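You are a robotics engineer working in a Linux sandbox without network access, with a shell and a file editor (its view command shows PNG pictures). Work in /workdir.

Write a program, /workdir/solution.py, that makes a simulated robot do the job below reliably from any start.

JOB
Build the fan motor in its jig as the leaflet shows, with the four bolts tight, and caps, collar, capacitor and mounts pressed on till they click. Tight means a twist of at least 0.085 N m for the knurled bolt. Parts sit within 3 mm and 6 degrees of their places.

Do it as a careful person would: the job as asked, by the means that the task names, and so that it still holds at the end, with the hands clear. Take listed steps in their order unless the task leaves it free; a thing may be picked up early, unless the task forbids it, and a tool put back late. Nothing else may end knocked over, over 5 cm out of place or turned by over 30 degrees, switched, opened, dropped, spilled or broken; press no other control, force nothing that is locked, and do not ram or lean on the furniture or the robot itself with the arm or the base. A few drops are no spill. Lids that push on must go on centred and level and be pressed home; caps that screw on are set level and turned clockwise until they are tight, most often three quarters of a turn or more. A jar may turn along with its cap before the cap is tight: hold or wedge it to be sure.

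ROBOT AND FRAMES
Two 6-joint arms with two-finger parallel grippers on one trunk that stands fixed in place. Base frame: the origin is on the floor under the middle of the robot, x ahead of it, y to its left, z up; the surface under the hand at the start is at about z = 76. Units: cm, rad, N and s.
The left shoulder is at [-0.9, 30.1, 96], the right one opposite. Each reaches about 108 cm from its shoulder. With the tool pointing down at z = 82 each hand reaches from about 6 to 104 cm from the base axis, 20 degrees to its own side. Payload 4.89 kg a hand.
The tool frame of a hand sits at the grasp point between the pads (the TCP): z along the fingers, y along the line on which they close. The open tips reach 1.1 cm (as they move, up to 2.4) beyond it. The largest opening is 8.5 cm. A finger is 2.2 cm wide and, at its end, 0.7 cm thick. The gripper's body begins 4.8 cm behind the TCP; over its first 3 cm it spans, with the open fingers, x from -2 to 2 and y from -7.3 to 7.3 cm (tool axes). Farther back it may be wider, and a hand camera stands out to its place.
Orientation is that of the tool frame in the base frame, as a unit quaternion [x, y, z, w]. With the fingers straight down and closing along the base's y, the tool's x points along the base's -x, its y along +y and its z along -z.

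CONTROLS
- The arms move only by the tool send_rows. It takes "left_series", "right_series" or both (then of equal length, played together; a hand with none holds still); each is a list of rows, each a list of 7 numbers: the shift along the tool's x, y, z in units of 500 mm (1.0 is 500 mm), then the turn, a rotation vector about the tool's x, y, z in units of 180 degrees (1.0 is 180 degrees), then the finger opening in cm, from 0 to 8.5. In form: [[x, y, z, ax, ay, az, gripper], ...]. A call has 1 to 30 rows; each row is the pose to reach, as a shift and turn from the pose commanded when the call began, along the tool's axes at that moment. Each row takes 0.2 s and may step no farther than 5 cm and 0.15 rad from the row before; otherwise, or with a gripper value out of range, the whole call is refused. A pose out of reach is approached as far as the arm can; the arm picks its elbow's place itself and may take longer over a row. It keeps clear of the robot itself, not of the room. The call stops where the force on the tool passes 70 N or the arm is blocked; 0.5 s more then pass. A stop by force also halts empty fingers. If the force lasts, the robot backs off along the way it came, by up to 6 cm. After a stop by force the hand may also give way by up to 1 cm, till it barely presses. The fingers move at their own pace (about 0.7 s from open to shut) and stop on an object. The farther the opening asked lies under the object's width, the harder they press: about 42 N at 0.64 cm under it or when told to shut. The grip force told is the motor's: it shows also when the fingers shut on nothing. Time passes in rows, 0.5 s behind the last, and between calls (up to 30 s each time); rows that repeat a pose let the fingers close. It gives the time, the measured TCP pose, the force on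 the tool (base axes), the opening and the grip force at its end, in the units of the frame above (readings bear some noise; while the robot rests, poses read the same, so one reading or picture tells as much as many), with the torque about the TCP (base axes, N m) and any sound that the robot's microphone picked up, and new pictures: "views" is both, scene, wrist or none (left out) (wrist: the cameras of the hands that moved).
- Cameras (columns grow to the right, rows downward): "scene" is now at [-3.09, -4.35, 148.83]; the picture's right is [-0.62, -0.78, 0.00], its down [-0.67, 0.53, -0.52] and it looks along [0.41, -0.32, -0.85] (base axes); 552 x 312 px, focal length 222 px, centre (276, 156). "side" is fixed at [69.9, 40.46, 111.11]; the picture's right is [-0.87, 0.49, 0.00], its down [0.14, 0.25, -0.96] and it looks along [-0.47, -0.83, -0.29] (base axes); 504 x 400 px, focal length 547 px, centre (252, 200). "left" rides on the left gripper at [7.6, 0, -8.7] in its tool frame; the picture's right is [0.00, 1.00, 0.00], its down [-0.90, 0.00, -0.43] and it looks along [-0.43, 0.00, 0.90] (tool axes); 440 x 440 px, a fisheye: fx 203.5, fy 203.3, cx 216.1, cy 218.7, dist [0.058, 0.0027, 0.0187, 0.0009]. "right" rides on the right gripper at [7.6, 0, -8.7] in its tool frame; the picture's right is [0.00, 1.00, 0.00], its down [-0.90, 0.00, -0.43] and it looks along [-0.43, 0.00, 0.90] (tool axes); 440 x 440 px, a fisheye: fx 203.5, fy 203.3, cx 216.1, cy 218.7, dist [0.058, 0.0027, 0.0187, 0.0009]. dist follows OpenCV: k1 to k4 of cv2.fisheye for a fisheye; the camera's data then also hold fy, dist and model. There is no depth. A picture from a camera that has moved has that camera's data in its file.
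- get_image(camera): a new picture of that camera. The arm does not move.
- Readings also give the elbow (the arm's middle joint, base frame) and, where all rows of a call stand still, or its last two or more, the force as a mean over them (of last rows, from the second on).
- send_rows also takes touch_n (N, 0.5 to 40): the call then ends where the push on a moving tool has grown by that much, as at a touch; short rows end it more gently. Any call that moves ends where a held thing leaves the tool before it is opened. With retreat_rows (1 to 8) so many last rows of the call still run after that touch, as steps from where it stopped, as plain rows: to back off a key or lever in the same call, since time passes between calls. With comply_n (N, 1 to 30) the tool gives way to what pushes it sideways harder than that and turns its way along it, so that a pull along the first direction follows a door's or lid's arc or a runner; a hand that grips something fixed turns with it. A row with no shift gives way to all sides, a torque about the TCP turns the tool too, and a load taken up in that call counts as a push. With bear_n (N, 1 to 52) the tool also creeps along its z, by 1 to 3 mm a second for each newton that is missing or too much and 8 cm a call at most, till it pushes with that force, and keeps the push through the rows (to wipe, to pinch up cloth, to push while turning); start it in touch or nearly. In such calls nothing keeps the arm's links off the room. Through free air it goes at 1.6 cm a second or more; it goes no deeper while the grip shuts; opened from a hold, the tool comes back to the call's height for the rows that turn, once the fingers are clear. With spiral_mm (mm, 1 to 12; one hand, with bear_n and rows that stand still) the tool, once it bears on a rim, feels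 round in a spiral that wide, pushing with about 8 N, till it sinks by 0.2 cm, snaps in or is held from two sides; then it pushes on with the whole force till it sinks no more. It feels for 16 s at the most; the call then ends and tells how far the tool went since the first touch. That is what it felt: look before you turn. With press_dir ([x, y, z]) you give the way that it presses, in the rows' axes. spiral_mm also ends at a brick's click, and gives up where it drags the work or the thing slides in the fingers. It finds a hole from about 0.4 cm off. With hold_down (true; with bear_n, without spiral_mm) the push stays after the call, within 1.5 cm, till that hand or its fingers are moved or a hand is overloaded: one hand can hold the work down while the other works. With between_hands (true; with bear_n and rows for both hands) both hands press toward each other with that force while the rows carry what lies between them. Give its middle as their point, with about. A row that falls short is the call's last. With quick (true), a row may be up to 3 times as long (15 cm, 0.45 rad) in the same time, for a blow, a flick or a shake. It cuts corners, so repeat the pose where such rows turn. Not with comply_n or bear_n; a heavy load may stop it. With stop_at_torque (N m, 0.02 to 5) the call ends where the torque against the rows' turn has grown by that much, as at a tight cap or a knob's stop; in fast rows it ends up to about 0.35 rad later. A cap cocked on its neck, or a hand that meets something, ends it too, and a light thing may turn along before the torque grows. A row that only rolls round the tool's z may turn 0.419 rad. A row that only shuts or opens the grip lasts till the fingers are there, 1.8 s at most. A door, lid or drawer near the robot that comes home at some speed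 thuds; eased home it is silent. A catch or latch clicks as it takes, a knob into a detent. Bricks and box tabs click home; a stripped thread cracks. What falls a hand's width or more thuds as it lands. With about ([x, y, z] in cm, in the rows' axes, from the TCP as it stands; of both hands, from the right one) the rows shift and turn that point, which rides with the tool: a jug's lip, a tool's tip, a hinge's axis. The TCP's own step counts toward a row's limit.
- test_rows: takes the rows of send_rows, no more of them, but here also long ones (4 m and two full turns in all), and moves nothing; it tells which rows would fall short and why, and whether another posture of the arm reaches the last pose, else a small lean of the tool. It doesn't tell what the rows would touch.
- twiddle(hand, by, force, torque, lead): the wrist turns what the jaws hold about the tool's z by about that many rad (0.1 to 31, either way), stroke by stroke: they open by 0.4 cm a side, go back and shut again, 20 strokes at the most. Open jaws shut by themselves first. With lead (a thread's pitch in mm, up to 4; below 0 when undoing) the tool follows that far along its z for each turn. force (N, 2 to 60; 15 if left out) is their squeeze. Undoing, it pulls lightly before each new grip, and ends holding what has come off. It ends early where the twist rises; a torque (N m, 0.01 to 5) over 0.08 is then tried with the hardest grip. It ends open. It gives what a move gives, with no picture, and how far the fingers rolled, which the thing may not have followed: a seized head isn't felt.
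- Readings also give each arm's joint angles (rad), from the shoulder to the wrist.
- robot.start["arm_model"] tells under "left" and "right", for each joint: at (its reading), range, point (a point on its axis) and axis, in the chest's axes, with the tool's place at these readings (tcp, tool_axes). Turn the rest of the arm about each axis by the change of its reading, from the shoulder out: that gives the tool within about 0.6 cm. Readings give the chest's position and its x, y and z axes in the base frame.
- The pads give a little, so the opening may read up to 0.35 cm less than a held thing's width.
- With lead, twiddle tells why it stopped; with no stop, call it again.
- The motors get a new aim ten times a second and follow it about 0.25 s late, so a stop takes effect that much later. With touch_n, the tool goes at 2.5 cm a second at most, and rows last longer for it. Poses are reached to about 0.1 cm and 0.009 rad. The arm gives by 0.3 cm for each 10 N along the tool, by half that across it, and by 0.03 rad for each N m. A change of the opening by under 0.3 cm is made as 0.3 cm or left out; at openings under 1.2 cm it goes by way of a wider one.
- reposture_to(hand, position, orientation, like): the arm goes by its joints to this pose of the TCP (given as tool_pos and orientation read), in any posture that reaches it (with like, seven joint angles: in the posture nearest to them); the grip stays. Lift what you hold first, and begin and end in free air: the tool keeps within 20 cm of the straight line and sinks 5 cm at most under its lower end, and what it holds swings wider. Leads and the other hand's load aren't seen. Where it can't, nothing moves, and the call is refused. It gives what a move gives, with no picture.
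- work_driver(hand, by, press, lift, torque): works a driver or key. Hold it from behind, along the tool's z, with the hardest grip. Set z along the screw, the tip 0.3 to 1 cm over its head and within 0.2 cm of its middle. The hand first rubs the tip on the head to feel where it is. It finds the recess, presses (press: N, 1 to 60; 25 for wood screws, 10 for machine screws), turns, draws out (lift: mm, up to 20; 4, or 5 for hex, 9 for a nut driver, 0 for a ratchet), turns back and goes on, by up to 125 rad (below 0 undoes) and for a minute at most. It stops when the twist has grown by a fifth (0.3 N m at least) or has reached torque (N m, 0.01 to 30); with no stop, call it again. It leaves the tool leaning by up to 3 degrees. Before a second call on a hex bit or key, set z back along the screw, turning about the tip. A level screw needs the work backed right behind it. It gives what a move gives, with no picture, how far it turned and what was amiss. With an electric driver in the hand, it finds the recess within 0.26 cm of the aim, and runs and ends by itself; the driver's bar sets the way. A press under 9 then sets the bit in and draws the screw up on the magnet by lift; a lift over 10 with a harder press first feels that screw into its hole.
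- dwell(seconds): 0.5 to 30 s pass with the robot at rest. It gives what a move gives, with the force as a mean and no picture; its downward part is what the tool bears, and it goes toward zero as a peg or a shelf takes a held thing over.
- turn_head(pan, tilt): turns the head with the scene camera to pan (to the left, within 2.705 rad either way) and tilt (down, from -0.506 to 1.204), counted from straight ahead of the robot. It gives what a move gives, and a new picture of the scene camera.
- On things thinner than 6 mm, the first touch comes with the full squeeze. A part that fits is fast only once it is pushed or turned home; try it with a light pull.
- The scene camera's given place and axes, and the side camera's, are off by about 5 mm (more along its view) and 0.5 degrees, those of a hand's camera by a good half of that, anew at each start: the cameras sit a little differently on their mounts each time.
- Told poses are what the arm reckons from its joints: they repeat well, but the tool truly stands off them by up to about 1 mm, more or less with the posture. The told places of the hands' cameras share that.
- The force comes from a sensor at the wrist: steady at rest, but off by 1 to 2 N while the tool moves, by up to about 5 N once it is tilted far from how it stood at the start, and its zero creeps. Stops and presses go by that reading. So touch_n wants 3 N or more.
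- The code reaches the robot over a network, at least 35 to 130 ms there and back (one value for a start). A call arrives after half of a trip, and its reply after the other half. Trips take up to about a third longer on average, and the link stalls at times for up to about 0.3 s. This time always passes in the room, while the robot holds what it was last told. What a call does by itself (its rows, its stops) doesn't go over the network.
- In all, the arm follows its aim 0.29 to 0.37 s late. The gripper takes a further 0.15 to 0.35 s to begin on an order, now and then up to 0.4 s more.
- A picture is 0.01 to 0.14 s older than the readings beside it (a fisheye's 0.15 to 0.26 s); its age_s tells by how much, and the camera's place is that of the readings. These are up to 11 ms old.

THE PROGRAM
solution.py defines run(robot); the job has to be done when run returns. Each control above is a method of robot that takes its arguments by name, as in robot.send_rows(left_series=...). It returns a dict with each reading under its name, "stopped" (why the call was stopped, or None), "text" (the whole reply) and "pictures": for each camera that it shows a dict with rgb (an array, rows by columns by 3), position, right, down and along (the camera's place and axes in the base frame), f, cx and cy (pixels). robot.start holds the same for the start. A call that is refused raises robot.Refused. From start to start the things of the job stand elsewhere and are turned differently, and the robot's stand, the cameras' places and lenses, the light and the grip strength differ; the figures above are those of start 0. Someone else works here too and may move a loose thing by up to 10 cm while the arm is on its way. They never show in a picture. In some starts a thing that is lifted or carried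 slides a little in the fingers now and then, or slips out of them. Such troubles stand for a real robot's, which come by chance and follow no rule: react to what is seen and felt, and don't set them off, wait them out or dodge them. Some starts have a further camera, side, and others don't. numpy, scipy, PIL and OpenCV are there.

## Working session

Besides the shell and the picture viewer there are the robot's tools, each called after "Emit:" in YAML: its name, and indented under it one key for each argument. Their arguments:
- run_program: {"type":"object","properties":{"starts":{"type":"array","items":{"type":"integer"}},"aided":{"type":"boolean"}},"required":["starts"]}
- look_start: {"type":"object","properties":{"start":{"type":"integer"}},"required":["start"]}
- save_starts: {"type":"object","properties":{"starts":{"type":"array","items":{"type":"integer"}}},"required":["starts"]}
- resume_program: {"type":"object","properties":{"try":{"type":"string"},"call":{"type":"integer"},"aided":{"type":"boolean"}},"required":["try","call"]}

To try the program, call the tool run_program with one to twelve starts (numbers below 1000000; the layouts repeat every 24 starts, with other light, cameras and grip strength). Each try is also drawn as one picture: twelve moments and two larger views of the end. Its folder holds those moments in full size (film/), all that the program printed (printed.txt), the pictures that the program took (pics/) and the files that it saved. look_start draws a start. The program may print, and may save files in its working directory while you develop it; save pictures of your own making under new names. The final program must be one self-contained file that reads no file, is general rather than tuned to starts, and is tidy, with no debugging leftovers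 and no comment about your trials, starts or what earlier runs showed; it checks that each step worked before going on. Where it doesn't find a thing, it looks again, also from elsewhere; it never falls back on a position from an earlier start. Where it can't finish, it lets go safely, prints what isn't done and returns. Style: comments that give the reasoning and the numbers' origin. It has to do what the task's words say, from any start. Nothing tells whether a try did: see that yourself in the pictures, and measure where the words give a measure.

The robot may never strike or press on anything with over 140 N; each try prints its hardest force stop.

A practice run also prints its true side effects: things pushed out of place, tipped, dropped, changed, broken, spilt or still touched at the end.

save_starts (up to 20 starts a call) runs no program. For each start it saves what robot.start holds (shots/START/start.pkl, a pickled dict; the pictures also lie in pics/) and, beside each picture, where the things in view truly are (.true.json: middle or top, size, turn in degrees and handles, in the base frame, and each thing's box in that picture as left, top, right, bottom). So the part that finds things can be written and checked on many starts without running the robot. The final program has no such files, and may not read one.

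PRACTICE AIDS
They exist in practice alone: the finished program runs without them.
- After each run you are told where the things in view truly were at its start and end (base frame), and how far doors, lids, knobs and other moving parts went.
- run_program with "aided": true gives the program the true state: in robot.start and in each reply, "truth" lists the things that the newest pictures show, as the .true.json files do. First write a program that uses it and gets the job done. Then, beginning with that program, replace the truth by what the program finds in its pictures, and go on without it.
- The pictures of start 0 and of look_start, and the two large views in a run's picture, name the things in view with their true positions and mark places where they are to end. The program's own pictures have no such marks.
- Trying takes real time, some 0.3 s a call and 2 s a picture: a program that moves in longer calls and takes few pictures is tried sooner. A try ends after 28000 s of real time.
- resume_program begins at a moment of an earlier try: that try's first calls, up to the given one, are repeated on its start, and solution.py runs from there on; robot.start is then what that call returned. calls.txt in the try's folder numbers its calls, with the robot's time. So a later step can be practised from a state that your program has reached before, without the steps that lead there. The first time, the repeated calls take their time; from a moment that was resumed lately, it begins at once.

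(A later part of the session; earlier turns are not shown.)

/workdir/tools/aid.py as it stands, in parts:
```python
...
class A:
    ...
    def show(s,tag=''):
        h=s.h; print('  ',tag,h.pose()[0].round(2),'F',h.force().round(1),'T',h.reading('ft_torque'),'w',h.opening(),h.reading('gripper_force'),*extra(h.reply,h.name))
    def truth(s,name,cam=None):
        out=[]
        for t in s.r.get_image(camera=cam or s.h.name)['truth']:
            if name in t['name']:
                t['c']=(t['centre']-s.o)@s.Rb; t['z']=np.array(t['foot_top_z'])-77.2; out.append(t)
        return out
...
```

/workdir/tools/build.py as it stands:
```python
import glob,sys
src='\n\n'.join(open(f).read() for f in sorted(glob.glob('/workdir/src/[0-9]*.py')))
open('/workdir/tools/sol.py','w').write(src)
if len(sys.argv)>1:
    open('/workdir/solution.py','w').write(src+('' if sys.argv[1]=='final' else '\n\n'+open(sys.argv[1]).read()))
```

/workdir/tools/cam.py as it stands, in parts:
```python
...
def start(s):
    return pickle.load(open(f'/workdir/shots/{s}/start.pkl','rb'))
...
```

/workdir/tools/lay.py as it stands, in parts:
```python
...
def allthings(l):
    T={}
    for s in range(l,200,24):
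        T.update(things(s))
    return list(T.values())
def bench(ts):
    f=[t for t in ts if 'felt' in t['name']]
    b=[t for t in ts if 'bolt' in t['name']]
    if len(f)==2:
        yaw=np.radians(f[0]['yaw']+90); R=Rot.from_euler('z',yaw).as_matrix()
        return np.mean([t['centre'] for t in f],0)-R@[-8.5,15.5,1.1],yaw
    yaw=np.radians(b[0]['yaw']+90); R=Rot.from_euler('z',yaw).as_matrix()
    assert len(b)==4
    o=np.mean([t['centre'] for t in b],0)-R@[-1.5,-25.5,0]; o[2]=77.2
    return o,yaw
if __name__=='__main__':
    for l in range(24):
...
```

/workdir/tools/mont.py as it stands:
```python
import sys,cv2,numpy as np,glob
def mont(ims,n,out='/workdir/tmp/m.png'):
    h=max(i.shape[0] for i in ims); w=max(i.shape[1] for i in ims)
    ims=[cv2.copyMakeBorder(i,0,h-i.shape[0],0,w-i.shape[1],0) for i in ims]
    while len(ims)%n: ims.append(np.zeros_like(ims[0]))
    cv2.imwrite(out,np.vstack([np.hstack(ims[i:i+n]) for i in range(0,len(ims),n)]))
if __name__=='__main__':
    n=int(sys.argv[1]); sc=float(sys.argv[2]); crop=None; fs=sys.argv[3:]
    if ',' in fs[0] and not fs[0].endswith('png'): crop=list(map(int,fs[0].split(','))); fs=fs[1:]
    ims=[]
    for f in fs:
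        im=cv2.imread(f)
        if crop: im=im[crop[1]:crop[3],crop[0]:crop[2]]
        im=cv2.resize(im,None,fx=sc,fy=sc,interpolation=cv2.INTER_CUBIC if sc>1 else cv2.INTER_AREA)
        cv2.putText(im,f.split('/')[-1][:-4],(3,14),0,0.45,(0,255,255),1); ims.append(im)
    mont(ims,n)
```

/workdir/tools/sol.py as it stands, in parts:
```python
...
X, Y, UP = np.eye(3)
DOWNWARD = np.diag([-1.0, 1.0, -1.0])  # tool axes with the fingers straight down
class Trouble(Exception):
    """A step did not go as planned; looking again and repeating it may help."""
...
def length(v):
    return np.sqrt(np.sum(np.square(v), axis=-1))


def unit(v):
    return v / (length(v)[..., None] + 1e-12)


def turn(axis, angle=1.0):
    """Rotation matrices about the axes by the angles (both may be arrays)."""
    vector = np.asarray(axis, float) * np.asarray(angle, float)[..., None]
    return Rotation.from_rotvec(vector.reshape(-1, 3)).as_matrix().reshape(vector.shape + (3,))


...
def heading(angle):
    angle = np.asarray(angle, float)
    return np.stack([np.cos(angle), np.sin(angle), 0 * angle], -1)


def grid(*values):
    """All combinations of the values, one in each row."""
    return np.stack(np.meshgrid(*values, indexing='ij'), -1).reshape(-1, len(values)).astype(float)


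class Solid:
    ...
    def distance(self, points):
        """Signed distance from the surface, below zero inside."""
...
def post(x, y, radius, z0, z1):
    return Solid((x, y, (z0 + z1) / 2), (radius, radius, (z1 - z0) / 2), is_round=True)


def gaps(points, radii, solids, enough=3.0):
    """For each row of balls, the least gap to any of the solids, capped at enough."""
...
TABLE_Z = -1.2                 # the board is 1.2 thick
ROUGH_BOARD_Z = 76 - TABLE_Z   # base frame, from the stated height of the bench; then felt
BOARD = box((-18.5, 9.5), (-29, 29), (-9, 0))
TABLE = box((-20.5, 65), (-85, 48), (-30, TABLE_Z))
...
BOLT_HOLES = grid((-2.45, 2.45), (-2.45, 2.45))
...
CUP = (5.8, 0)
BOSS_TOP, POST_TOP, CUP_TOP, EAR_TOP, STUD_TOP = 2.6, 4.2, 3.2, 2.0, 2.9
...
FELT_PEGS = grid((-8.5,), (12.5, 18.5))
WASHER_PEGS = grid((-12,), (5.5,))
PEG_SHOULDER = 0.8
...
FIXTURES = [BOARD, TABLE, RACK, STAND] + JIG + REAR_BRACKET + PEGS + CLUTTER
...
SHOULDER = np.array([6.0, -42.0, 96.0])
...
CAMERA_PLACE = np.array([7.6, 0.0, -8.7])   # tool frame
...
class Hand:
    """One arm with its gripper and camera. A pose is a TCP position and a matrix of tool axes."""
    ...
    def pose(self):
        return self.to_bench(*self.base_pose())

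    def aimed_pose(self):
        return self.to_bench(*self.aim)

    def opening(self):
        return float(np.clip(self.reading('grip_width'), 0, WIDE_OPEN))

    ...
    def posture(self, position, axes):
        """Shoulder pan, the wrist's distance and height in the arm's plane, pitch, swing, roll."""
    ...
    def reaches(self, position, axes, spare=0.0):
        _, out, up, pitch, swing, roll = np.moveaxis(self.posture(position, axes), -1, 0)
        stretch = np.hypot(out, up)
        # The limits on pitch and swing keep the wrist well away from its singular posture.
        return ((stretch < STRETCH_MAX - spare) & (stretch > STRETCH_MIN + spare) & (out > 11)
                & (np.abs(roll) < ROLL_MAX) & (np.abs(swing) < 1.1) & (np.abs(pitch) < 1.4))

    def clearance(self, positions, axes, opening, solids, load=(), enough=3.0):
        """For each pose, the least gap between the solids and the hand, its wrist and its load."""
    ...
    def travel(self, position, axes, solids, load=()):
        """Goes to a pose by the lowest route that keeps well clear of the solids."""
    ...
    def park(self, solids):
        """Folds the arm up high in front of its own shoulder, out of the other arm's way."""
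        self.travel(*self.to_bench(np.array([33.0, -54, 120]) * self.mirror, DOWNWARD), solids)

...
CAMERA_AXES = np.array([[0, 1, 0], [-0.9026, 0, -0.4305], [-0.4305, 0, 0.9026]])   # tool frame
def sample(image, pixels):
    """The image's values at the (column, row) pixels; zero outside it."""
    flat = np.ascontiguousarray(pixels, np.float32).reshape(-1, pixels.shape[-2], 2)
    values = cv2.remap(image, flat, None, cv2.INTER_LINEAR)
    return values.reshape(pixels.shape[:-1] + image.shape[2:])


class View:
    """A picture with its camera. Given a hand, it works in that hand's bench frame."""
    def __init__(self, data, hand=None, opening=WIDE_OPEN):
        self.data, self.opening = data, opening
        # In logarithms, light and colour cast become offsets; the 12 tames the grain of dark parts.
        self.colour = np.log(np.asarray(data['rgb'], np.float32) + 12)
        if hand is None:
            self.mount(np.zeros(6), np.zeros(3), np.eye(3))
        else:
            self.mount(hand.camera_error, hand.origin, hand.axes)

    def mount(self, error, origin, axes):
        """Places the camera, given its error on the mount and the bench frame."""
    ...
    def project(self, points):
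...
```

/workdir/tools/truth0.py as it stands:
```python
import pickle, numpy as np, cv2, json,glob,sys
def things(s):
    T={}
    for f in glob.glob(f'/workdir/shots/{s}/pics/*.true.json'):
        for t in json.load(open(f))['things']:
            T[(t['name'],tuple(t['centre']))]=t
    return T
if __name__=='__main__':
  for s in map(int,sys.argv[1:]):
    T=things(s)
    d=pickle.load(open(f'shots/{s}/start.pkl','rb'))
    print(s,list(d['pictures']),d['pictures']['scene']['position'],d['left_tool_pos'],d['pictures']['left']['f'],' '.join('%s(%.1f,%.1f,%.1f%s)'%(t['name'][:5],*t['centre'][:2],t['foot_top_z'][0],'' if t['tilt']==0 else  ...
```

```bash
cd /workdir && cat > src/50_look.py <<'EOF'
# --------------------------------------------------------------------------------------------------
# Looking
# --------------------------------------------------------------------------------------------------

def attitudes(leans, spins=24):
    """Tool axes for all rolls, with the tool leaning by the angles to all sides."""
    rolled = turn(UP, np.arange(spins) * 2 * np.pi / spins) @ DOWNWARD
    return np.concatenate([turn(heading(side * np.pi / 4), lean) @ rolled
                           for lean in leans for side in range(8 if lean else 1)])


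def effort(hand, positions, axes):
    """About how many seconds the hand needs to get to each pose."""
    position, now = hand.aimed_pose()
    swing = np.abs(hand.posture(positions, axes) - hand.posture(position, now))[:, 3:].max(1)
    return 0.2 * np.maximum(length(positions - position) / 4, swing / 0.13)


def viewpoint(hand, target, distance, solids, earlier=(), size=1.5, lean=0.0):
    """A pose that shows the target unhidden and from another side than the earlier views did."""
    axes = attitudes((0, 0.25, 0.5, 0.8))
    # The target is to appear a little above the picture's middle, clear of the fingertips.
    sights = axes @ unit(CAMERA_AXES[2] - 0.1 * CAMERA_AXES[1])
    for reach in distance + np.array([0, 3, 7, 12]):
        positions = target - reach * sights - axes @ CAMERA_PLACE
        cost = (0.06 * effort(hand, positions, axes)
                + np.abs(np.arccos(np.clip(-axes[:, 2, 2], -1, 1)) - lean)
                + 4 * np.maximum(sights[:, 2] + 0.7, 0))
        for view in earlier:
            apart = np.arccos(np.clip(sights @ unit(target - view.position), -1, 1))
            cost += 4 * np.maximum(0.55 - apart, 0)
        rays = target - sights[:, None] * np.arange(size, reach, 0.7)[:, None]
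        cost += 1.5 * np.maximum(0.6 * size - gaps(rays, 0.0, solids), 0)
        cost[~hand.reaches(positions, axes, spare=1.0)] = np.inf
        for chosen in np.array_split(np.argsort(cost)[:np.isfinite(cost).sum()], 8):
            if len(chosen):
                free = hand.clearance(positions[chosen], axes[chosen], hand.opening(), solids) > 1.5
                if free.any():
                    return positions[chosen[free][0]], axes[chosen[free][0]]
    raise Trouble('no place to look from')


def rough_bench(views):
    """The bench frame to a centimetre or so, from the colours of board, bench top and floor."""
    steps = np.arange(-130, 131.0)
    # Green less blue, in logarithms: grey room, wooden board, yellow bench top.
    tones = np.array([0.05, 0.31, 0.63], np.float32)
    xs, ys = np.arange(-32, 23.0), np.arange(-31, 58.0)
    plan = grid(xs, ys, (TABLE_Z - 1,)).reshape(len(xs), len(ys), 3)
    pattern = np.eye(3, dtype=np.float32)[(TABLE.distance(plan) < 0) * 1 + (BOARD.distance(plan) < 0)]
    pattern *= np.float32([0.5, 2, 1])   # the board counts most: the rest is partly covered
    plane = grid(steps + 60, steps, (ROUGH_BOARD_Z - 0.5,)).reshape(len(steps), len(steps), 3)
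    votes = 0
    for view in views:
        pixels = view.project(plane)
        colour = sample(view.colour, pixels)
        likeness = np.exp(-(((colour[..., 1] - colour[..., 2])[..., None] - tones) / 0.13) ** 2)
        votes += likeness * sample(view.free(), pixels)[..., None]
    votes -= votes.mean(-1, keepdims=True)
    found = []
    for yaw in np.radians(np.arange(-180, 180, 1.5)):
        cells = grid(steps, steps) @ turn(UP, yaw)[:2, :2].T + 130
        turned = sample(votes, cells[:, ::-1].reshape(len(steps), len(steps), 2))
        _, best, _, (column, row) = cv2.minMaxLoc(cv2.matchTemplate(turned, pattern, cv2.TM_CCORR))
        offset = np.array([steps[row] - xs[0], steps[column] - ys[0], 0])
        found.append((best / pattern.sum(), yaw, (60, 0, ROUGH_BOARD_Z) + turn(UP, yaw) @ offset))
    return max(found, key=lambda entry: entry[0])
EOF
python3 tools/build.py; cat > tmp/t2.py <<'EOF'
import sys,time; sys.path.insert(0,'/workdir/tools')
from sol import *
import lay,cam
np.set_printoptions(precision=2,suppress=True,linewidth=200)
for s in list(range(26))+[30,33,45,47,69,71]:
    t=time.time(); q,y,p=rough_bench([View(d) for d in cam.start(s)['pictures'].values()])
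    try: o,yaw=lay.bench(lay.allthings(s%24))
    except: print(s,q,np.degrees(y),p); continue
    print(s,round(q,2),np.degrees(y-yaw).round(1),((p-o)@turn(UP,yaw))[:2],round(time.time()-t,1),end=' | ')
EOF
python3 tmp/t2.py
```

```text
0 0.66 156.0 [16.91 16.58] 2.8 | 1 0.9 -202.5 [15.35 12.93] 2.8 | 2 0.79 -207.0 [16.48  9.78] 2.9 | 3 0.82 -205.5 [15.84  9.98] 3.0 | 4 0.77 91.5 [27.96 -5.13] 3.0 | 5 0.83 -207.0 [16.57 11.51] 2.9 | 6 0.74 -213.0 [15.93 11.1 ] 3.0 | 7 0.72 93.0 [27.8  -5.87] 2.9 | 8 0.65 -202.5 [15.13 10.78] 3.0 | 9 0.76 -205.5 [15.89 11.99] 2.9 | 10 0.82 -201.0 [16.12 10.22] 2.9 | 11 0.77 -205.5 [15.71 11.17] 3.0 | 12 0.7 94.5 [27.95 -5.94] 2.9 | 13 0.75 -205.5 [15.85 10.78] 3.0 | 14 0.69 154.5 [16.44  9.5 ] 2.8 | 15 0.76 91.5 [28.89 -3.2 ] 2.8 | 16 0.81 91.5 [28.06 -5.37] 2.3 | 17 0.61 -202.5 [15.33  9.93] 2.4 | 18 0.82 -207.0 [16.25 11.14] 2.8 | 19 0.83 91.5 [28.06 -4.5 ] 3.0 | 20 0.77 -205.5 [17.35 10.78] 3.3 | 21 0.76 -204.0 [15.97  9.86] 3.0 | 22 0.83 88.5 [27.63 -5.61] 3.0 | 23 0.89428115 -160.5 [72.45 27.75 77.2 ]
24 0.72 154.5 [16.47  9.84] 2.9 | 25 0.72 -202.5 [16.27 12.55] 2.4 | 30 0.73 90.0 [27.91 -4.45] 2.8 | 33 0.85 -202.5 [14.74 11.86] 3.0 | 45 0.74 -201.0 [14.71  9.97] 2.4 | 47 0.8049267 -159.0 [73.01 27.49 77.2 ]
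69 0.77 -205.5 [16.16 11.1 ] 2.8 | 71 0.7188924 -160.5 [74.06 26.2  77.2 ]
```

```bash
cd /workdir && python3 - <<'EOF'
p='/workdir/src/50_look.py'; s=open(p).read()
s=s.replace("""    # Green less blue, in logarithms: grey room, wooden board, yellow bench top.
    tones = np.array([0.05, 0.31, 0.63], np.float32)""","""    # Green less blue, in logarithms: grey room, yellow bench top, wooden board.
    tones = np.array([0.05, 0.63, 0.31], np.float32)""").replace("np.float32([0.5, 2, 1])","np.float32([0.5, 1, 2])")
open(p,'w').write(s)
EOF
python3 tools/build.py; python3 tmp/t2.py
```

```text
0 1.14 0.0 [0.5 1. ] 2.6 | 1 1.45 0.0 [-0.09 -0.42] 2.7 | 2 1.31 0.0 [-0.09  0.57] 2.9 | 3 1.23 0.0 [-0.07 -0.41] 3.1 | 4 1.34 0.0 [-0.08 -0.44] 2.8 | 5 1.51 0.0 [-0.06 -0.42] 2.7 | 6 1.33 1.5 [ 0.2  -0.26] 3.2 | 7 1.27 0.0 [-0.1  -0.41] 3.1 | 8 1.36 0.0 [-0.11 -0.43] 3.1 | 9 1.35 0.0 [-0.09 -0.43] 3.2 | 10 1.27 0.0 [-0.08 -0.4 ] 3.2 | 11 1.43 0.0 [-0.11  0.57] 3.2 | 12 1.17 0.0 [-0.09  0.57] 3.2 | 13 1.39 0.0 [-0.08  0.6 ] 3.2 | 14 1.23 0.0 [-0.5 -1. ] 3.2 | 15 1.35 0.0 [-0.09  0.59] 3.1 | 16 1.53 0.0 [-0.11 -0.42] 3.1 | 17 0.94 -1.5 [-0.15 -1.03] 2.8 | 18 1.52 0.0 [-0.09 -0.42] 3.0 | 19 1.32 0.0 [-1.09 -0.42] 3.2 | 20 1.33 1.5 [0.19 0.03] 3.2 | 21 1.43 0.0 [-0.11  0.54] 3.2 | 22 1.5 0.0 [-0.09 -0.43] 2.9 | 23 1.5628226 45.0 [69.19  7.78 77.2 ]
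24 1.23 0.0 [0.5 0. ] 2.8 | 25 1.16 0.0 [-0.09 -1.42] 2.8 | 30 1.45 0.0 [-0.09  0.55] 2.8 | 33 1.46 0.0 [-0.09 -0.43] 2.9 | 45 1.38 1.5 [-0.09  0.12] 2.9 | 47 1.4449513 45.0 [68.49  8.49 77.2 ]
69 1.51 0.0 [-0.11  0.54] 2.9 | 71 1.0549935 45.0 [69.19  7.78 77.2 ]
```

```bash
cd /workdir && python3 - <<'EOF'
p='/workdir/tools/lay.py'; s=open(p).read()
s=s.replace("    assert len(b)==4\n","    if len(b)!=4: return bench(allthings(16))\n").replace("    yaw=np.radians(b[0]['yaw']+90); R=Rot.from_euler('z',yaw).as_matrix()\n    if len(b)!=4: return bench(allthings(16))\n","    if len(b)!=4: return bench(allthings(16))\n    yaw=np.radians(b[0]['yaw']+90); R=Rot.from_euler('z',yaw).as_matrix()\n")
open(p,'w').write(s)
EOF
cat > solution.py <<'EOF'
import sys,pickle; sys.path.insert(0,'/workdir/tools')
from sol import *
def run(robot):
    q,yaw,o=rough_bench([View(d) for d in robot.start['pictures'].values()])
    R=turn(UP,yaw); hands=[Hand(robot,n) for n in ('right','left')]
    for h in hands: h.origin,h.axes=o,R
    T={}; log=[]
    def note(tr):
        for t in tr:
            if any(k in t['name'] for k in ('sleeve','felt','cap','stator','rotor','spacer','washer','front br','bolt','collar','mount')):
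                for k in [k for k in T if k[0]==t['name'] and length(np.subtract(k[1],t['centre']))<0.6]: del T[k]
                T[t['name'],tuple(t['centre'])]=t
    def solids():
        out=list(FIXTURES)
        for t in T.values():
            c=(t['centre']-o)@R; r=(max(t['size']) if t['tilt']>30 else t['size'][0]*(1.4 if t['size'][0]>6 else 1))/2
            out.append(post(c[0],c[1],r,-1,t['foot_top_z'][1]-77.2))
        return out
    note(robot.start['truth']); active=[None]
    for h in hands: h.park(solids())
    def look(h,tag,P,dist,earlier=(),**k):
        p,a=viewpoint(h,np.array(P,float),dist,solids(),earlier,**k)
        if active[0] not in (None,h): active[0].park(solids())
        active[0]=h; h.travel(p,a,solids())
        r=robot.get_image(camera=h.name); note(r['truth']); d=r['pictures'][h.name]
        log.append(dict(tag=tag,hand=h.name,data=d,opening=h.opening(),truth=r['truth'],target=R@P+o))
        return View(d,h,h.opening())
    far=[length((o-SHOULDER*h.mirror)[:2]) for h in hands]
    h=hands[int(far[1]<far[0]-12)]
    try:
        vs=[]
        for dist,lean in ((26,0),(17,0),(17,0),(18,.5),(18,.5),(24,0)):
            vs.append(look(h,'jig',(0,0,3),dist,vs[-3:],size=3,lean=lean))
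        for P in ((0,-16),(-15,-18),(-15,0),(-15,22),(4,30),(1,12)):
            try: look(h,'survey',(*P,0),24)
            except Trouble as e: print(P,e)
        todo=sorted(T.values(),key=lambda t:-((t['centre']-o)@R)[1]); seen=set()
        for t in todo:
            if t['name'] in seen and ('bolt' in t['name'] or 'felt' in t['name']): continue
            seen.add(t['name']); vs=[]
            for k in range(3):
                try: vs.append(look(h,t['name'],(t['centre']-o)@R,14+0.5*max(t['size']),vs,size=0.6+max(t['size'])*.6))
                except Trouble as e: print(t['name'],e)
    finally:
        pickle.dump((log,list(T.values())),open('log.pkl','wb')); print(h.name,len(T),len(log))
EOF
```

```text
(no output)
```

Emit:
run_program:
  starts: [0,1,6,21]
  aided: true

```text
start 0: the program ran to its end; ended at 197 s after 102 calls; force stops 0; side effects: none; picture: runs/020_start0/film.png
truly, at the start (base frame, cm): sleeve bearing middle [24.9, -24.0, 76.7], turned 131.0 degrees; felt ring middle [36.0, -25.5, 78.3], turned -90.0 degrees; stator middle [48.5, -4.5, 77.7], turned 5.0 degrees; rotor middle [49.0, -22.9, 83.5], turned -90.0 degrees; nylon spacer middle [36.6, -15.3, 77.7], turned -151.0 degrees; fibre washer middle [32.5, -32.5, 78.1], turned -90.0 degrees; front bracket middle [51.1, -49.8, 78.7], turned -158.0 degrees; sleeve bearing middle [27.1, -11.9, 77.9], turned -159.0 degrees; felt ring middle [36.0, -19.5, 78.3], turned -90.0 degrees; black bearing cap middle [37.3, -31.0, 77.7], turned -162.0 degrees; knurled bolt middle [36.2, -63.5, 80.3], turned -90.0 degrees; knurled bolt middle [40.7, -63.5, 80.3], turned -90.0 degrees; knurled bolt middle [45.2, -63.5, 80.3], turned -90.0 degrees; knurled bolt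 middle [49.7, -63.5, 80.3], turned -90.0 degrees; brass bearing cap middle [27.4, -50.5, 77.7], turned -109.0 degrees; shaft collar middle [43.2, -25.0, 77.6], turned -137.0 degrees
truly, at the end (base frame, cm): sleeve bearing middle [24.9, -24.0, 76.7], turned 131.0 degrees; felt ring middle [36.0, -25.5, 78.3], turned -90.0 degrees; stator middle [48.5, -4.5, 77.7], turned 5.0 degrees; rotor middle [49.0, -22.9, 83.5], turned -90.0 degrees; nylon spacer middle [36.6, -15.3, 77.7], turned -151.0 degrees; fibre washer middle [32.5, -32.5, 78.1], turned -90.0 degrees; front bracket middle [51.1, -49.8, 78.7], turned -158.0 degrees; sleeve bearing middle [27.1, -11.9, 77.9], turned -159.0 degrees; felt ring middle [36.0, -19.5, 78.3], turned -90.0 degrees; black bearing cap middle [37.3, -31.0, 77.7], turned -162.0 degrees; knurled bolt middle [36.2, -63.5, 80.3], turned -90.0 degrees; knurled bolt middle [40.7, -63.5, 80.3], turned -90.0 degrees; knurled bolt middle [45.2, -63.5, 80.3], turned -90.0 degrees; knurled bolt middle [49.7, -63.5, 80.3], turned -90.0 degrees; brass bearing cap middle [27.4, -50.5, 77.7], turned -109.0 degrees; shaft collar middle [43.2, -25.0, 77.6], turned -137.0 degrees
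right 16 48

start 1: the program ran to its end; ended at 187 s after 99 calls; force stops 0; side effects: none; picture: runs/020_start1/film.png
truly, at the start (base frame, cm): sleeve bearing middle [57.3, 4.9, 77.9], turned 46.0 degrees; felt ring middle [50.6, 7.4, 78.3], turned -45.0 degrees; stator middle [41.8, 30.3, 77.7], turned 85.0 degrees; rotor middle [53.0, 29.7, 83.5], turned -75.0 degrees; nylon spacer middle [42.1, 10.7, 77.7], turned 140.0 degrees; fibre washer middle [53.0, 0.0, 78.1], turned -45.0 degrees; front bracket middle [85.5, -1.8, 78.1], turned -99.0 degrees; sleeve bearing middle [45.0, -0.6, 77.9], turned 78.0 degrees; felt ring middle [46.3, 11.7, 78.3], turned -45.0 degrees; black bearing cap middle [56.4, -9.5, 77.7], turned 131.0 degrees; knurled bolt middle [77.6, -19.3, 80.3], turned -45.0 degrees; knurled bolt middle [80.8, -16.1, 80.3], turned -45.0 degrees; knurled bolt middle [84.0, -12.9, 80.3], turned -45.0 degrees; knurled bolt middle [87.2, -9.7, 80.3], turned -45.0 degrees; brass bearing cap middle [61.1, -17.9, 77.5], turned -52.0 degrees; shaft collar middle [76.0, -9.0, 77.6], turned -177.0 degrees
truly, at the end (base frame, cm): sleeve bearing middle [57.3, 4.9, 77.9], turned 46.0 degrees; felt ring middle [50.6, 7.4, 78.3], turned -45.0 degrees; stator middle [41.8, 30.3, 77.7], turned 85.0 degrees; rotor middle [53.0, 29.7, 83.5], turned -75.0 degrees; nylon spacer middle [42.1, 10.7, 77.7], turned 140.0 degrees; fibre washer middle [53.0, 0.0, 78.1], turned -45.0 degrees; front bracket middle [85.5, -1.8, 78.1], turned -99.0 degrees; sleeve bearing middle [45.0, -0.6, 77.9], turned 78.0 degrees; felt ring middle [46.3, 11.7, 78.3], turned -45.0 degrees; black bearing cap middle [61.0, -11.8, 77.7], turned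 136.0 degrees; knurled bolt middle [77.6, -19.3, 80.3], turned -45.0 degrees; knurled bolt middle [80.8, -16.1, 80.3], turned -45.0 degrees; knurled bolt middle [84.0, -12.9, 80.3], turned -45.0 degrees; knurled bolt middle [87.2, -9.7, 80.3], turned -45.0 degrees; brass bearing cap middle [61.1, -17.9, 77.5], turned -52.0 degrees; shaft collar middle [76.0, -9.0, 77.6], turned -177.0 degrees
right 17 48

start 6: the program ran to its end; ended at 184 s after 100 calls; force stops 0; side effects: none; picture: runs/020_start6/film.png
truly, at the start (base frame, cm): sleeve bearing middle [52.3, -8.0, 77.9], turned -7.0 degrees; felt ring middle [57.6, 0.4, 78.3], turned -45.0 degrees; stator middle [67.3, 8.4, 78.9], turned 131.0 degrees; rotor middle [58.7, 18.7, 83.5], turned 73.0 degrees; nylon spacer middle [44.0, -1.8, 76.7], turned 134.0 degrees; fibre washer middle [60.1, -7.0, 78.1], turned -45.0 degrees; front bracket middle [85.1, -6.4, 78.7], turned -116.0 degrees; sleeve bearing middle [75.0, -13.5, 77.9], turned 172.0 degrees; felt ring middle [53.4, 4.6, 78.3], turned -45.0 degrees; black bearing cap middle [41.3, 8.1, 77.5], turned -103.0 degrees; knurled bolt middle [84.7, -26.3, 80.3], turned -45.0 degrees; knurled bolt middle [87.9, -23.1, 80.3], turned -45.0 degrees; knurled bolt middle [91.0, -19.9, 80.3], turned -45.0 degrees; knurled bolt middle [94.2, -16.8, 80.3], turned -45.0 degrees; brass bearing cap middle [79.2, -32.5, 77.7], turned 149.0 degrees; shaft collar middle [60.8, -18.5, 77.1], turned -45.0 degrees
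truly, at the end (base frame, cm): sleeve bearing middle [52.3, -8.0, 77.9], turned -7.0 degrees; felt ring middle [57.6, 0.4, 78.3], turned -45.0 degrees; stator middle [67.3, 8.4, 78.9], turned 131.0 degrees; rotor middle [58.7, 18.7, 83.5], turned 73.0 degrees; nylon spacer middle [44.0, -1.8, 76.7], turned 134.0 degrees; fibre washer middle [60.1, -7.0, 78.1], turned -45.0 degrees; front bracket middle [85.1, -6.4, 78.7], turned -116.0 degrees; sleeve bearing middle [75.0, -13.5, 77.9], turned 172.0 degrees; felt ring middle [53.4, 4.6, 78.3], turned -45.0 degrees; black bearing cap middle [41.3, 8.1, 77.5], turned -103.0 degrees; knurled bolt middle [84.7, -26.3, 80.3], turned -45.0 degrees; knurled bolt middle [87.9, -23.1, 80.3], turned -45.0 degrees; knurled bolt middle [91.0, -19.9, 80.3], turned -45.0 degrees; knurled bolt middle [94.2, -16.8, 80.3], turned -45.0 degrees; brass bearing cap middle [79.2, -32.5, 77.7], turned 149.0 degrees; shaft collar middle [60.8, -18.5, 77.1], turned -45.0 degrees
right 16 48

start 21: the program ran to its end; ended at 211 s after 107 calls; force stops 0; side effects: none; picture: runs/020_start21/film.png
truly, at the start (base frame, cm): sleeve bearing middle [65.5, 20.2, 77.9], turned -72.0 degrees; felt ring middle [61.2, 18.1, 78.3], turned -45.0 degrees; stator middle [70.0, 26.0, 78.9], turned 44.0 degrees; rotor middle [75.0, 43.9, 77.6], turned 129.0 degrees; nylon spacer middle [53.5, 12.2, 77.7], turned -159.0 degrees; fibre washer middle [63.6, 10.6, 78.1], turned -45.0 degrees; front bracket middle [90.9, 5.9, 78.7], turned -126.0 degrees; sleeve bearing middle [58.5, 28.0, 77.9], turned -89.0 degrees; felt ring middle [56.9, 22.3, 78.3], turned -45.0 degrees; black bearing cap middle [42.6, 23.5, 77.3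], turned 50.0 degrees; knurled bolt middle [88.2, -8.6, 80.3], turned -45.0 degrees; knurled bolt middle [91.4, -5.4, 80.3], turned -45.0 degrees; knurled bolt middle [94.6, -2.3, 80.3], turned -45.0 degrees; brass bearing cap middle [71.3, -3.7, 77.7], turned 180.0 degrees; shaft collar middle [74.7, -9.0, 77.6], turned -43.0 degrees; round capacitor middle [63.8, 5.5, 78.4], turned 69.0 degrees
truly, at the end (base frame, cm): sleeve bearing middle [65.5, 20.2, 77.9], turned -72.0 degrees; felt ring middle [61.2, 18.1, 78.3], turned -45.0 degrees; stator middle [70.0, 26.0, 78.9], turned 44.0 degrees; rotor middle [75.0, 43.9, 77.6], turned 129.0 degrees; nylon spacer middle [53.5, 12.2, 77.7], turned -159.0 degrees; front bracket middle [90.9, 5.9, 78.7], turned -126.0 degrees; sleeve bearing middle [58.5, 28.0, 77.9], turned -89.0 degrees; felt ring middle [56.9, 22.3, 78.3], turned -45.0 degrees; black bearing cap middle [42.6, 23.5, 77.3], turned 50.0 degrees; knurled bolt middle [88.2, -8.6, 80.3], turned -45.0 degrees; knurled bolt middle [91.4, -5.4, 80.3], turned -45.0 degrees; knurled bolt middle [94.6, -2.3, 80.3], turned -45.0 degrees; knurled bolt middle [97.8, 0.9, 80.3], turned -45.0 degrees; brass bearing cap middle [71.3, -3.7, 77.7], turned 180.0 degrees; shaft collar middle [74.7, -9.0, 77.6], turned -43.0 degrees; round capacitor middle [72.9, 2.8, 78.4], turned 70.0 degrees
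left 18 51
```

```bash
cd /workdir && python3 tools/mont.py 4 1.0 $(ls runs/020_start6/pics/*.png | grep -v 000_ | head -12)
```

```text
(no output)
```

View /workdir/tmp/m.png

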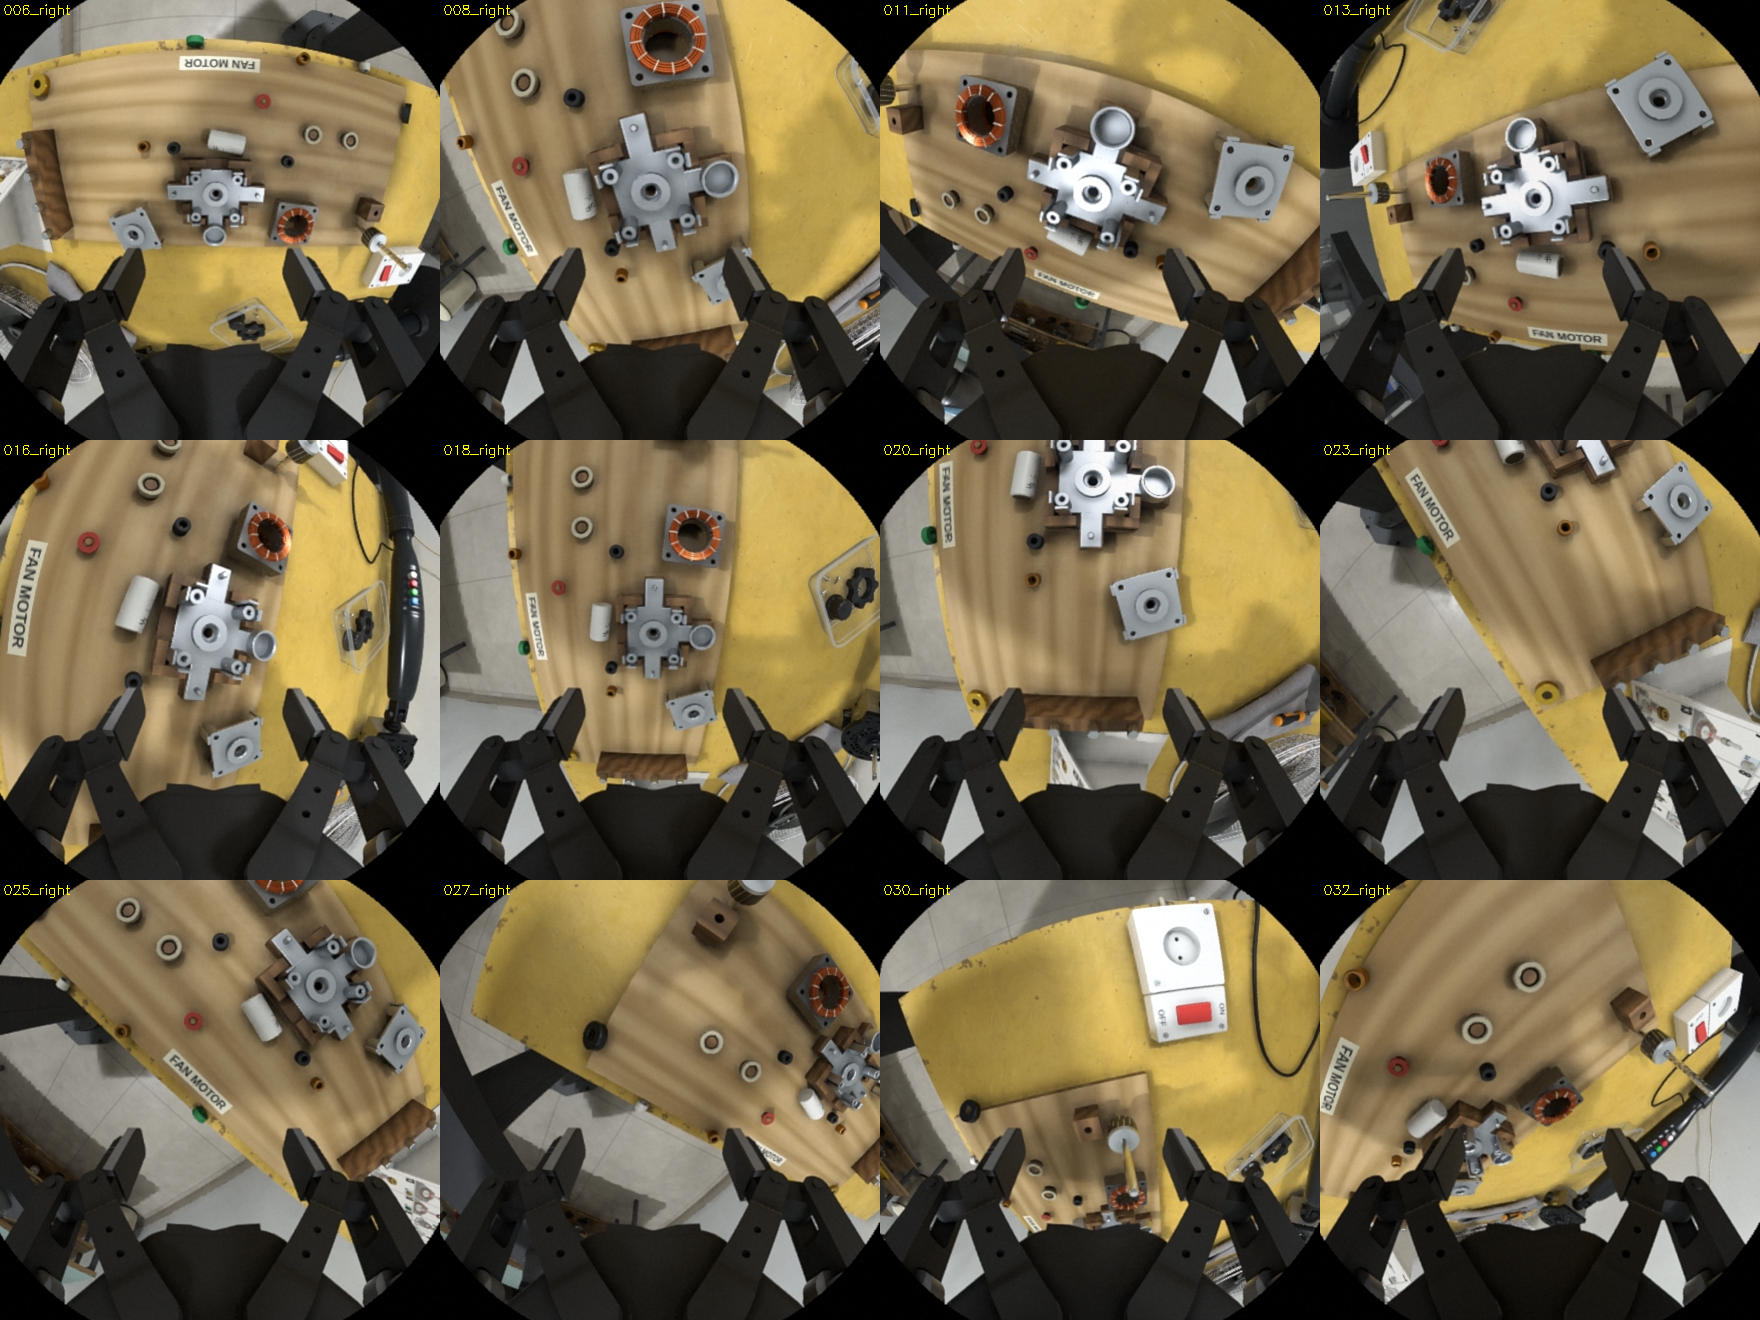

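```bash
cd /workdir && cat > src/40_outline.py <<'EOF'
# --------------------------------------------------------------------------------------------------
# Outlines
# --------------------------------------------------------------------------------------------------
# An outline is an array of samples along a thing's edges. Each sample is five vectors: its place,
# the edge's direction, the way out of the thing, and the normals of the two faces that meet there.

RANDOM = np.random.default_rng(0)


def rim(radius, z, facing=1, at=(0, 0), hole=False):
    count = int(10 + 9 * radius)
    out = heading((np.arange(count) + 0.5) * 2 * np.pi / count)
    face = np.tile(facing * UP, (count, 1))
    return np.stack([(*at, z) + radius * out, np.cross(UP, out), face + (-out if hole else out),
                     face, face if hole else out], 1)


def edge(start, end, first, second, out=None, spacing=0.5):
    count = int(length(np.subtract(end, start)) / spacing) + 1
    along = np.subtract(end, start)
    out = np.add(first, second) if out is None else out
    return np.array([(start + along * (i + 0.5) / count, unit(along), out, first, second)
                     for i in range(count)], float)


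def drum(radius, z0, z1, ends=(-1, 1)):
    """A cylinder seen from its +x side."""
    return np.vstack([edge((0, side * radius, z0), (0, side * radius, z1), X, -X, side * Y, 0.35)
                      for side in (-1, 1)]
                     + [rim(radius, z1 if end > 0 else z0, end) for end in ends])


def square(xs, ys, z, facing=1, spacing=0.5):
    corners = np.array([(xs[0], ys[0], z), (xs[1], ys[0], z), (xs[1], ys[1], z), (xs[0], ys[1], z)])
    return np.vstack([edge(corners[i - 1], corners[i], facing * UP, side, spacing=spacing)
                      for i, side in enumerate((-X, -Y, X, Y))])


def trace(view, outline, origins, axes):
    """For each pose and sample: its pixel, the outward normal there, and how many faces show."""
    place, along, out, first, second = outline.astype(np.float32).transpose(1, 0, 2)
    sight = np.einsum('ni,nij->nj', view.position - origins, axes).astype(np.float32)[:, None] - place
    faces = (np.sum(sight * first, -1) > 0) * 1 + (np.sum(sight * second, -1) > 0)
    across = unit(np.cross(along, sight))
    across *= np.copysign(np.float32(0.05), np.sum(across * out, -1))[..., None]
    pixels, beside = (view.project(origins[:, None] + points @ axes.transpose(0, 2, 1))
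                      for points in (place, place + across))
    return pixels, unit(beside - pixels), faces


def contrast(view, pixels, step):
    """From 0 to 1, how unlike the two sides are. Hue counts extra, as shadows hardly change it."""
    one, other = sample(view.rgb, pixels + step), sample(view.rgb, pixels - step)
    change = (one - other) / (one + other + 1)
    size = length(change + 1.5 * (change - change.mean(-1, keepdims=True)))
    return size / (size + 0.15)


def climb(score, trials, spread, rounds=9):
    """Random search that narrows down round the best trials. Returns the best and its score."""
    for step in range(rounds):
        best = trials[np.argsort(-score(trials, 1 - step / rounds))[:8]]
        noise = RANDOM.standard_normal((12,) + best.shape) * spread * 0.72 ** step
        trials = np.vstack([best, *(best + noise)])
    scores = score(trials, 0.0)
    return trials[np.argsort(-scores)[:4]].mean(0), scores.max()


def landmarks():
    return np.vstack(
        [square((-18.5, 9.5), (-29, 29), 0, spacing=2.0), square((-17.6, -15.8), (-5, 5), 0),
         rim(1.65, BOSS_TOP), rim(0.9, BOSS_TOP, hole=True), rim(1.56, CUP_TOP, at=CUP)]
        + [rim(0.6, POST_TOP, at=at) for at in BOLT_HOLES]
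        + [rim(0.27, POST_TOP, at=at, hole=True) for at in BOLT_HOLES]
        + [rim(1.25, PEG_SHOULDER + 0.6, at=at) for at in FELT_PEGS]
        + [rim(0.95, PEG_SHOULDER + 0.2, at=at) for at in WASHER_PEGS]
        + [edge((x, y * 3.5, EAR_TOP), (x, y * 6.4, EAR_TOP), UP, x * X, spacing=0.3)
           for x, y in grid((-1, 1), (-1, 1))]
        + [edge((-1, y * 6.4, EAR_TOP), (1, y * 6.4, EAR_TOP), UP, y * Y, spacing=0.3)
           for y in (-1, 1)])


def bench_offset(view, spread, yaw_spread):
    """The shift and turn of the bench that fit one picture best, and how well they do."""
    marks = landmarks()[::2]

    def score(trials, coarseness):
        pixels, normals, faces = trace(view, marks, trials[:, :3], turn(UP, trials[:, 3]))
        seen = (faces > 0) * sample(view.free(), pixels)
        strength = contrast(view, pixels, (1 + 2 * coarseness) * normals)
        return np.sum(seen * (strength - 0.3), 1) / len(marks)

    spread = np.array([spread, spread, 0.3, yaw_spread])
    return climb(score, RANDOM.uniform(-1, 1, (1500, 4)) * spread, 0.15 * spread + (0, 0, 0.2, 0))


def adjust(hand, views, shifts, felt_height=None):
    """Fits the bench frame and the camera's error on its mount to the landmarks in the views.

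    It starts from the bench's shift in each view, and returns the median misfit in pixels."""
    marks = landmarks()
    told_yaw = np.arctan2(hand.axes[1, 0], hand.axes[0, 0])
    values = np.r_[hand.camera_error, hand.origin, told_yaw]

    def misfit(values, matches):
        hand.camera_error, hand.origin, hand.axes = values[:6], values[6:9], turn(UP, values[9])
        errors = []
        for view, (places, pixels, normals) in zip(views, matches):
            view.mount(hand.camera_error, hand.origin, hand.axes)
            errors.append(np.sum((view.project(places) - pixels) * normals, 1))
        return np.concatenate(errors)

    def residuals(values, matches, scale):
        errors = misfit(values, matches)
        known = [values[:3] / 0.15, values[3:6] / 0.002]   # the mount is off by 3 mm, 0.3 degrees
        if felt_height is not None:
            known.append([(values[8] - felt_height) / 0.003])
        return np.concatenate([errors / (1 + (errors / scale) ** 2) ** 0.4] + known)

    for reach in (3.0, 2.5, 2.0, 1.5, 1.5):
        offsets, matches = np.linspace(-reach, reach, 41), []
        for view, shift in zip(views, shifts):
            pixels, normals, faces = (a[0] for a in trace(view, marks, shift[None], np.eye(3)[None]))
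            probes = pixels[:, None] + offsets[:, None] * normals[:, None]
            strength = contrast(view, probes, normals[:, None])
            peak = strength.argmax(1)
            good = ((faces > 0) & (sample(view.free(), probes).min(1) > 0.99)
                    & (strength.max(1) > 0.3) & (np.abs(offsets[peak]) < reach))
            matches.append((marks[good, 0], probes[good, peak[good]], normals[good]))
        values = least_squares(residuals, values, args=(matches, reach / 3), x_scale='jac').x
        errors, shifts = misfit(values, matches), np.zeros((len(views), 3))
    return np.median(np.abs(errors))
EOF
python3 - <<'EOF'
p='/workdir/src/30_view.py'; s=open(p).read()
s=s.replace("""        self.colour = np.log(np.asarray(data['rgb'], np.float32) + 12)
""","""        self.rgb = np.asarray(data['rgb'], np.float32) + 12
        self.colour = np.log(self.rgb)
        self.maps = {}
""").replace("""CAMERA_PLACE
        self.maps = {}
""","CAMERA_PLACE\n")
open(p,'w').write(s)
EOF
python3 tools/build.py; cat > tools/data.py <<'EOF'
import sys,pickle,glob,os,time; sys.path.insert(0,'/workdir/tools')
from sol import *
from mont import mont
import lay
np.set_printoptions(precision=3,suppress=True,linewidth=200)
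class H:
    def __init__(s,o,yaw,e=np.zeros(6)): s.origin=np.array(o); s.axes=turn(UP,yaw); s.camera_error=np.array(e)
def calib(run,verbose=True):
    s=int(run.split('start')[1]); log,T=pickle.load(open(run+'/log.pkl','rb')); o,yaw=lay.bench(lay.allthings(s%24))
    h=H(o+[0.9,-0.8,0],yaw+0.025); L=[l for l in log if l['tag']=='jig']; t=time.time()
    b,q=bench_offset(View(L[0]['data'],h),2.2,0.05); h.origin=h.origin+h.axes@b[:3]; h.axes=h.axes@turn(UP,b[3])
    vs=[View(l['data'],h) for l in L]; r=[bench_offset(v,0.9,0.004) for v in vs]
    e=adjust(h,vs,[b[:3] for b,_ in r]); z0=h.origin[2]; e0=h.camera_error.copy()
    e=adjust(h,vs,np.zeros((len(vs),3)),77.2)
    if verbose: print(s,round(q,2),np.array([q for _,q in r]).round(2),'err %.2f'%e,'dz %.2f'%(z0-77.2),(h.origin-o)[:2],'yaw %.3f'%(np.arctan2(h.axes[1,0],h.axes[0,0])-yaw),h.camera_error,e0[:3]-h.camera_error[:3],'%.0fs'%(time.time()-t))
    pickle.dump(h.__dict__,open(run+'/cal.pkl','wb'))
def load(run):
    if not os.path.exists(run+'/cal.pkl'): calib(run)
    h=H([0,0,0],0); h.__dict__.update(pickle.load(open(run+'/cal.pkl','rb')))
    log,T=pickle.load(open(run+'/log.pkl','rb'))
    for l in log: l['view']=View(l['data'],h,l['opening']); l['P']=(l['target']-h.origin)@h.axes
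    return h,log,T
def crop(v,P,half,sc,pts=(),text='',gain=1):
    c=np.round(v.project(np.array(P,float))).astype(int); im=cv2.copyMakeBorder(v.data['rgb'][...,::-1],300,300,300,300,0)
    c=np.clip(c,-100,540); im=im[c[1]+300-half:c[1]+300+half,c[0]+300-half:c[0]+300+half]
    im=cv2.convertScaleAbs(cv2.resize(im,None,fx=sc,fy=sc,interpolation=cv2.INTER_CUBIC),alpha=gain)
    for px in pts: cv2.circle(im,tuple(np.round(((px-c+half+.5)*sc-.5)*4).astype(int)),4,(255,255,0),-1,cv2.LINE_AA,2)
    cv2.putText(im,text,(2,11),0,0.38,(255,255,255),1)
    return im
def dots(v,outline,o=np.zeros(3),ax=np.eye(3)):
    px,n,f=trace(v,outline,np.array(o,float)[None],ax[None]); return px[0][f[0]>0]
def runs(): return sorted({r.split('start')[1]:r for r in sorted(glob.glob('/workdir/runs/02[0-4]_start*')) if os.path.exists(r+'/log.pkl')}.values(),key=lambda r:int(r.split('start')[1]))
if __name__=='__main__':
    for r in runs(): calib(r)
EOF
python3 tools/data.py; cat > tmp/t3.py <<'EOF'
from data import *
h,log,T=load('/workdir/runs/020_start6')
mont([crop(l['view'],(0,0,3),100,3,dots(l['view'],landmarks())) for l in log[1:4]]+[crop(log[i]['view'],(-12,7,0),100,3,dots(log[i]['view'],landmarks())) for i in (0,4,8)],3)
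EOF
PYTHONPATH=tools python3 tmp/t3.py
```

```text
0 0.37 [0.37 0.33 0.33 0.35 0.38 0.38] err 0.56 dz -0.14 [-0.056 -0.043] yaw 0.002 [ 0.009  0.007 -0.     0.002 -0.011 -0.   ] [-0.001 -0.001 -0.001] 3s
1 0.36 [0.36 0.34 0.34 0.36 0.32 0.36] err 0.70 dz -0.22 [ 0.04  -0.227] yaw 0.001 [ 0.007  0.009  0.025  0.001 -0.011 -0.   ] [-0.     0.     0.005] 2s
6 0.36 [0.36 0.33 0.35 0.32 0.33 0.35] err 0.56 dz -0.06 [ 0.053 -0.476] yaw -0.004 [-0.005  0.026  0.019  0.001 -0.002 -0.   ] [0.004 0.002 0.004] 2s
21 0.35 [0.35 0.3  0.33 0.31 0.3  0.36] err 0.45 dz -0.06 [-0.011 -0.075] yaw -0.004 [-0.001 -0.005 -0.003 -0.004  0.003 -0.   ] [ 0.001 -0.001  0.001] 2sTraceback (most recent call last):
  File "/workdir/tmp/t3.py", line 1, in <module>
    from data import *
  File "/workdir/tools/data.py", line 2, in <module>
    from sol import *
  File "/workdir/tools/sol.py", line 12, in <module>
    import cv2
ModuleNotFoundError: No module named 'cv2'
```

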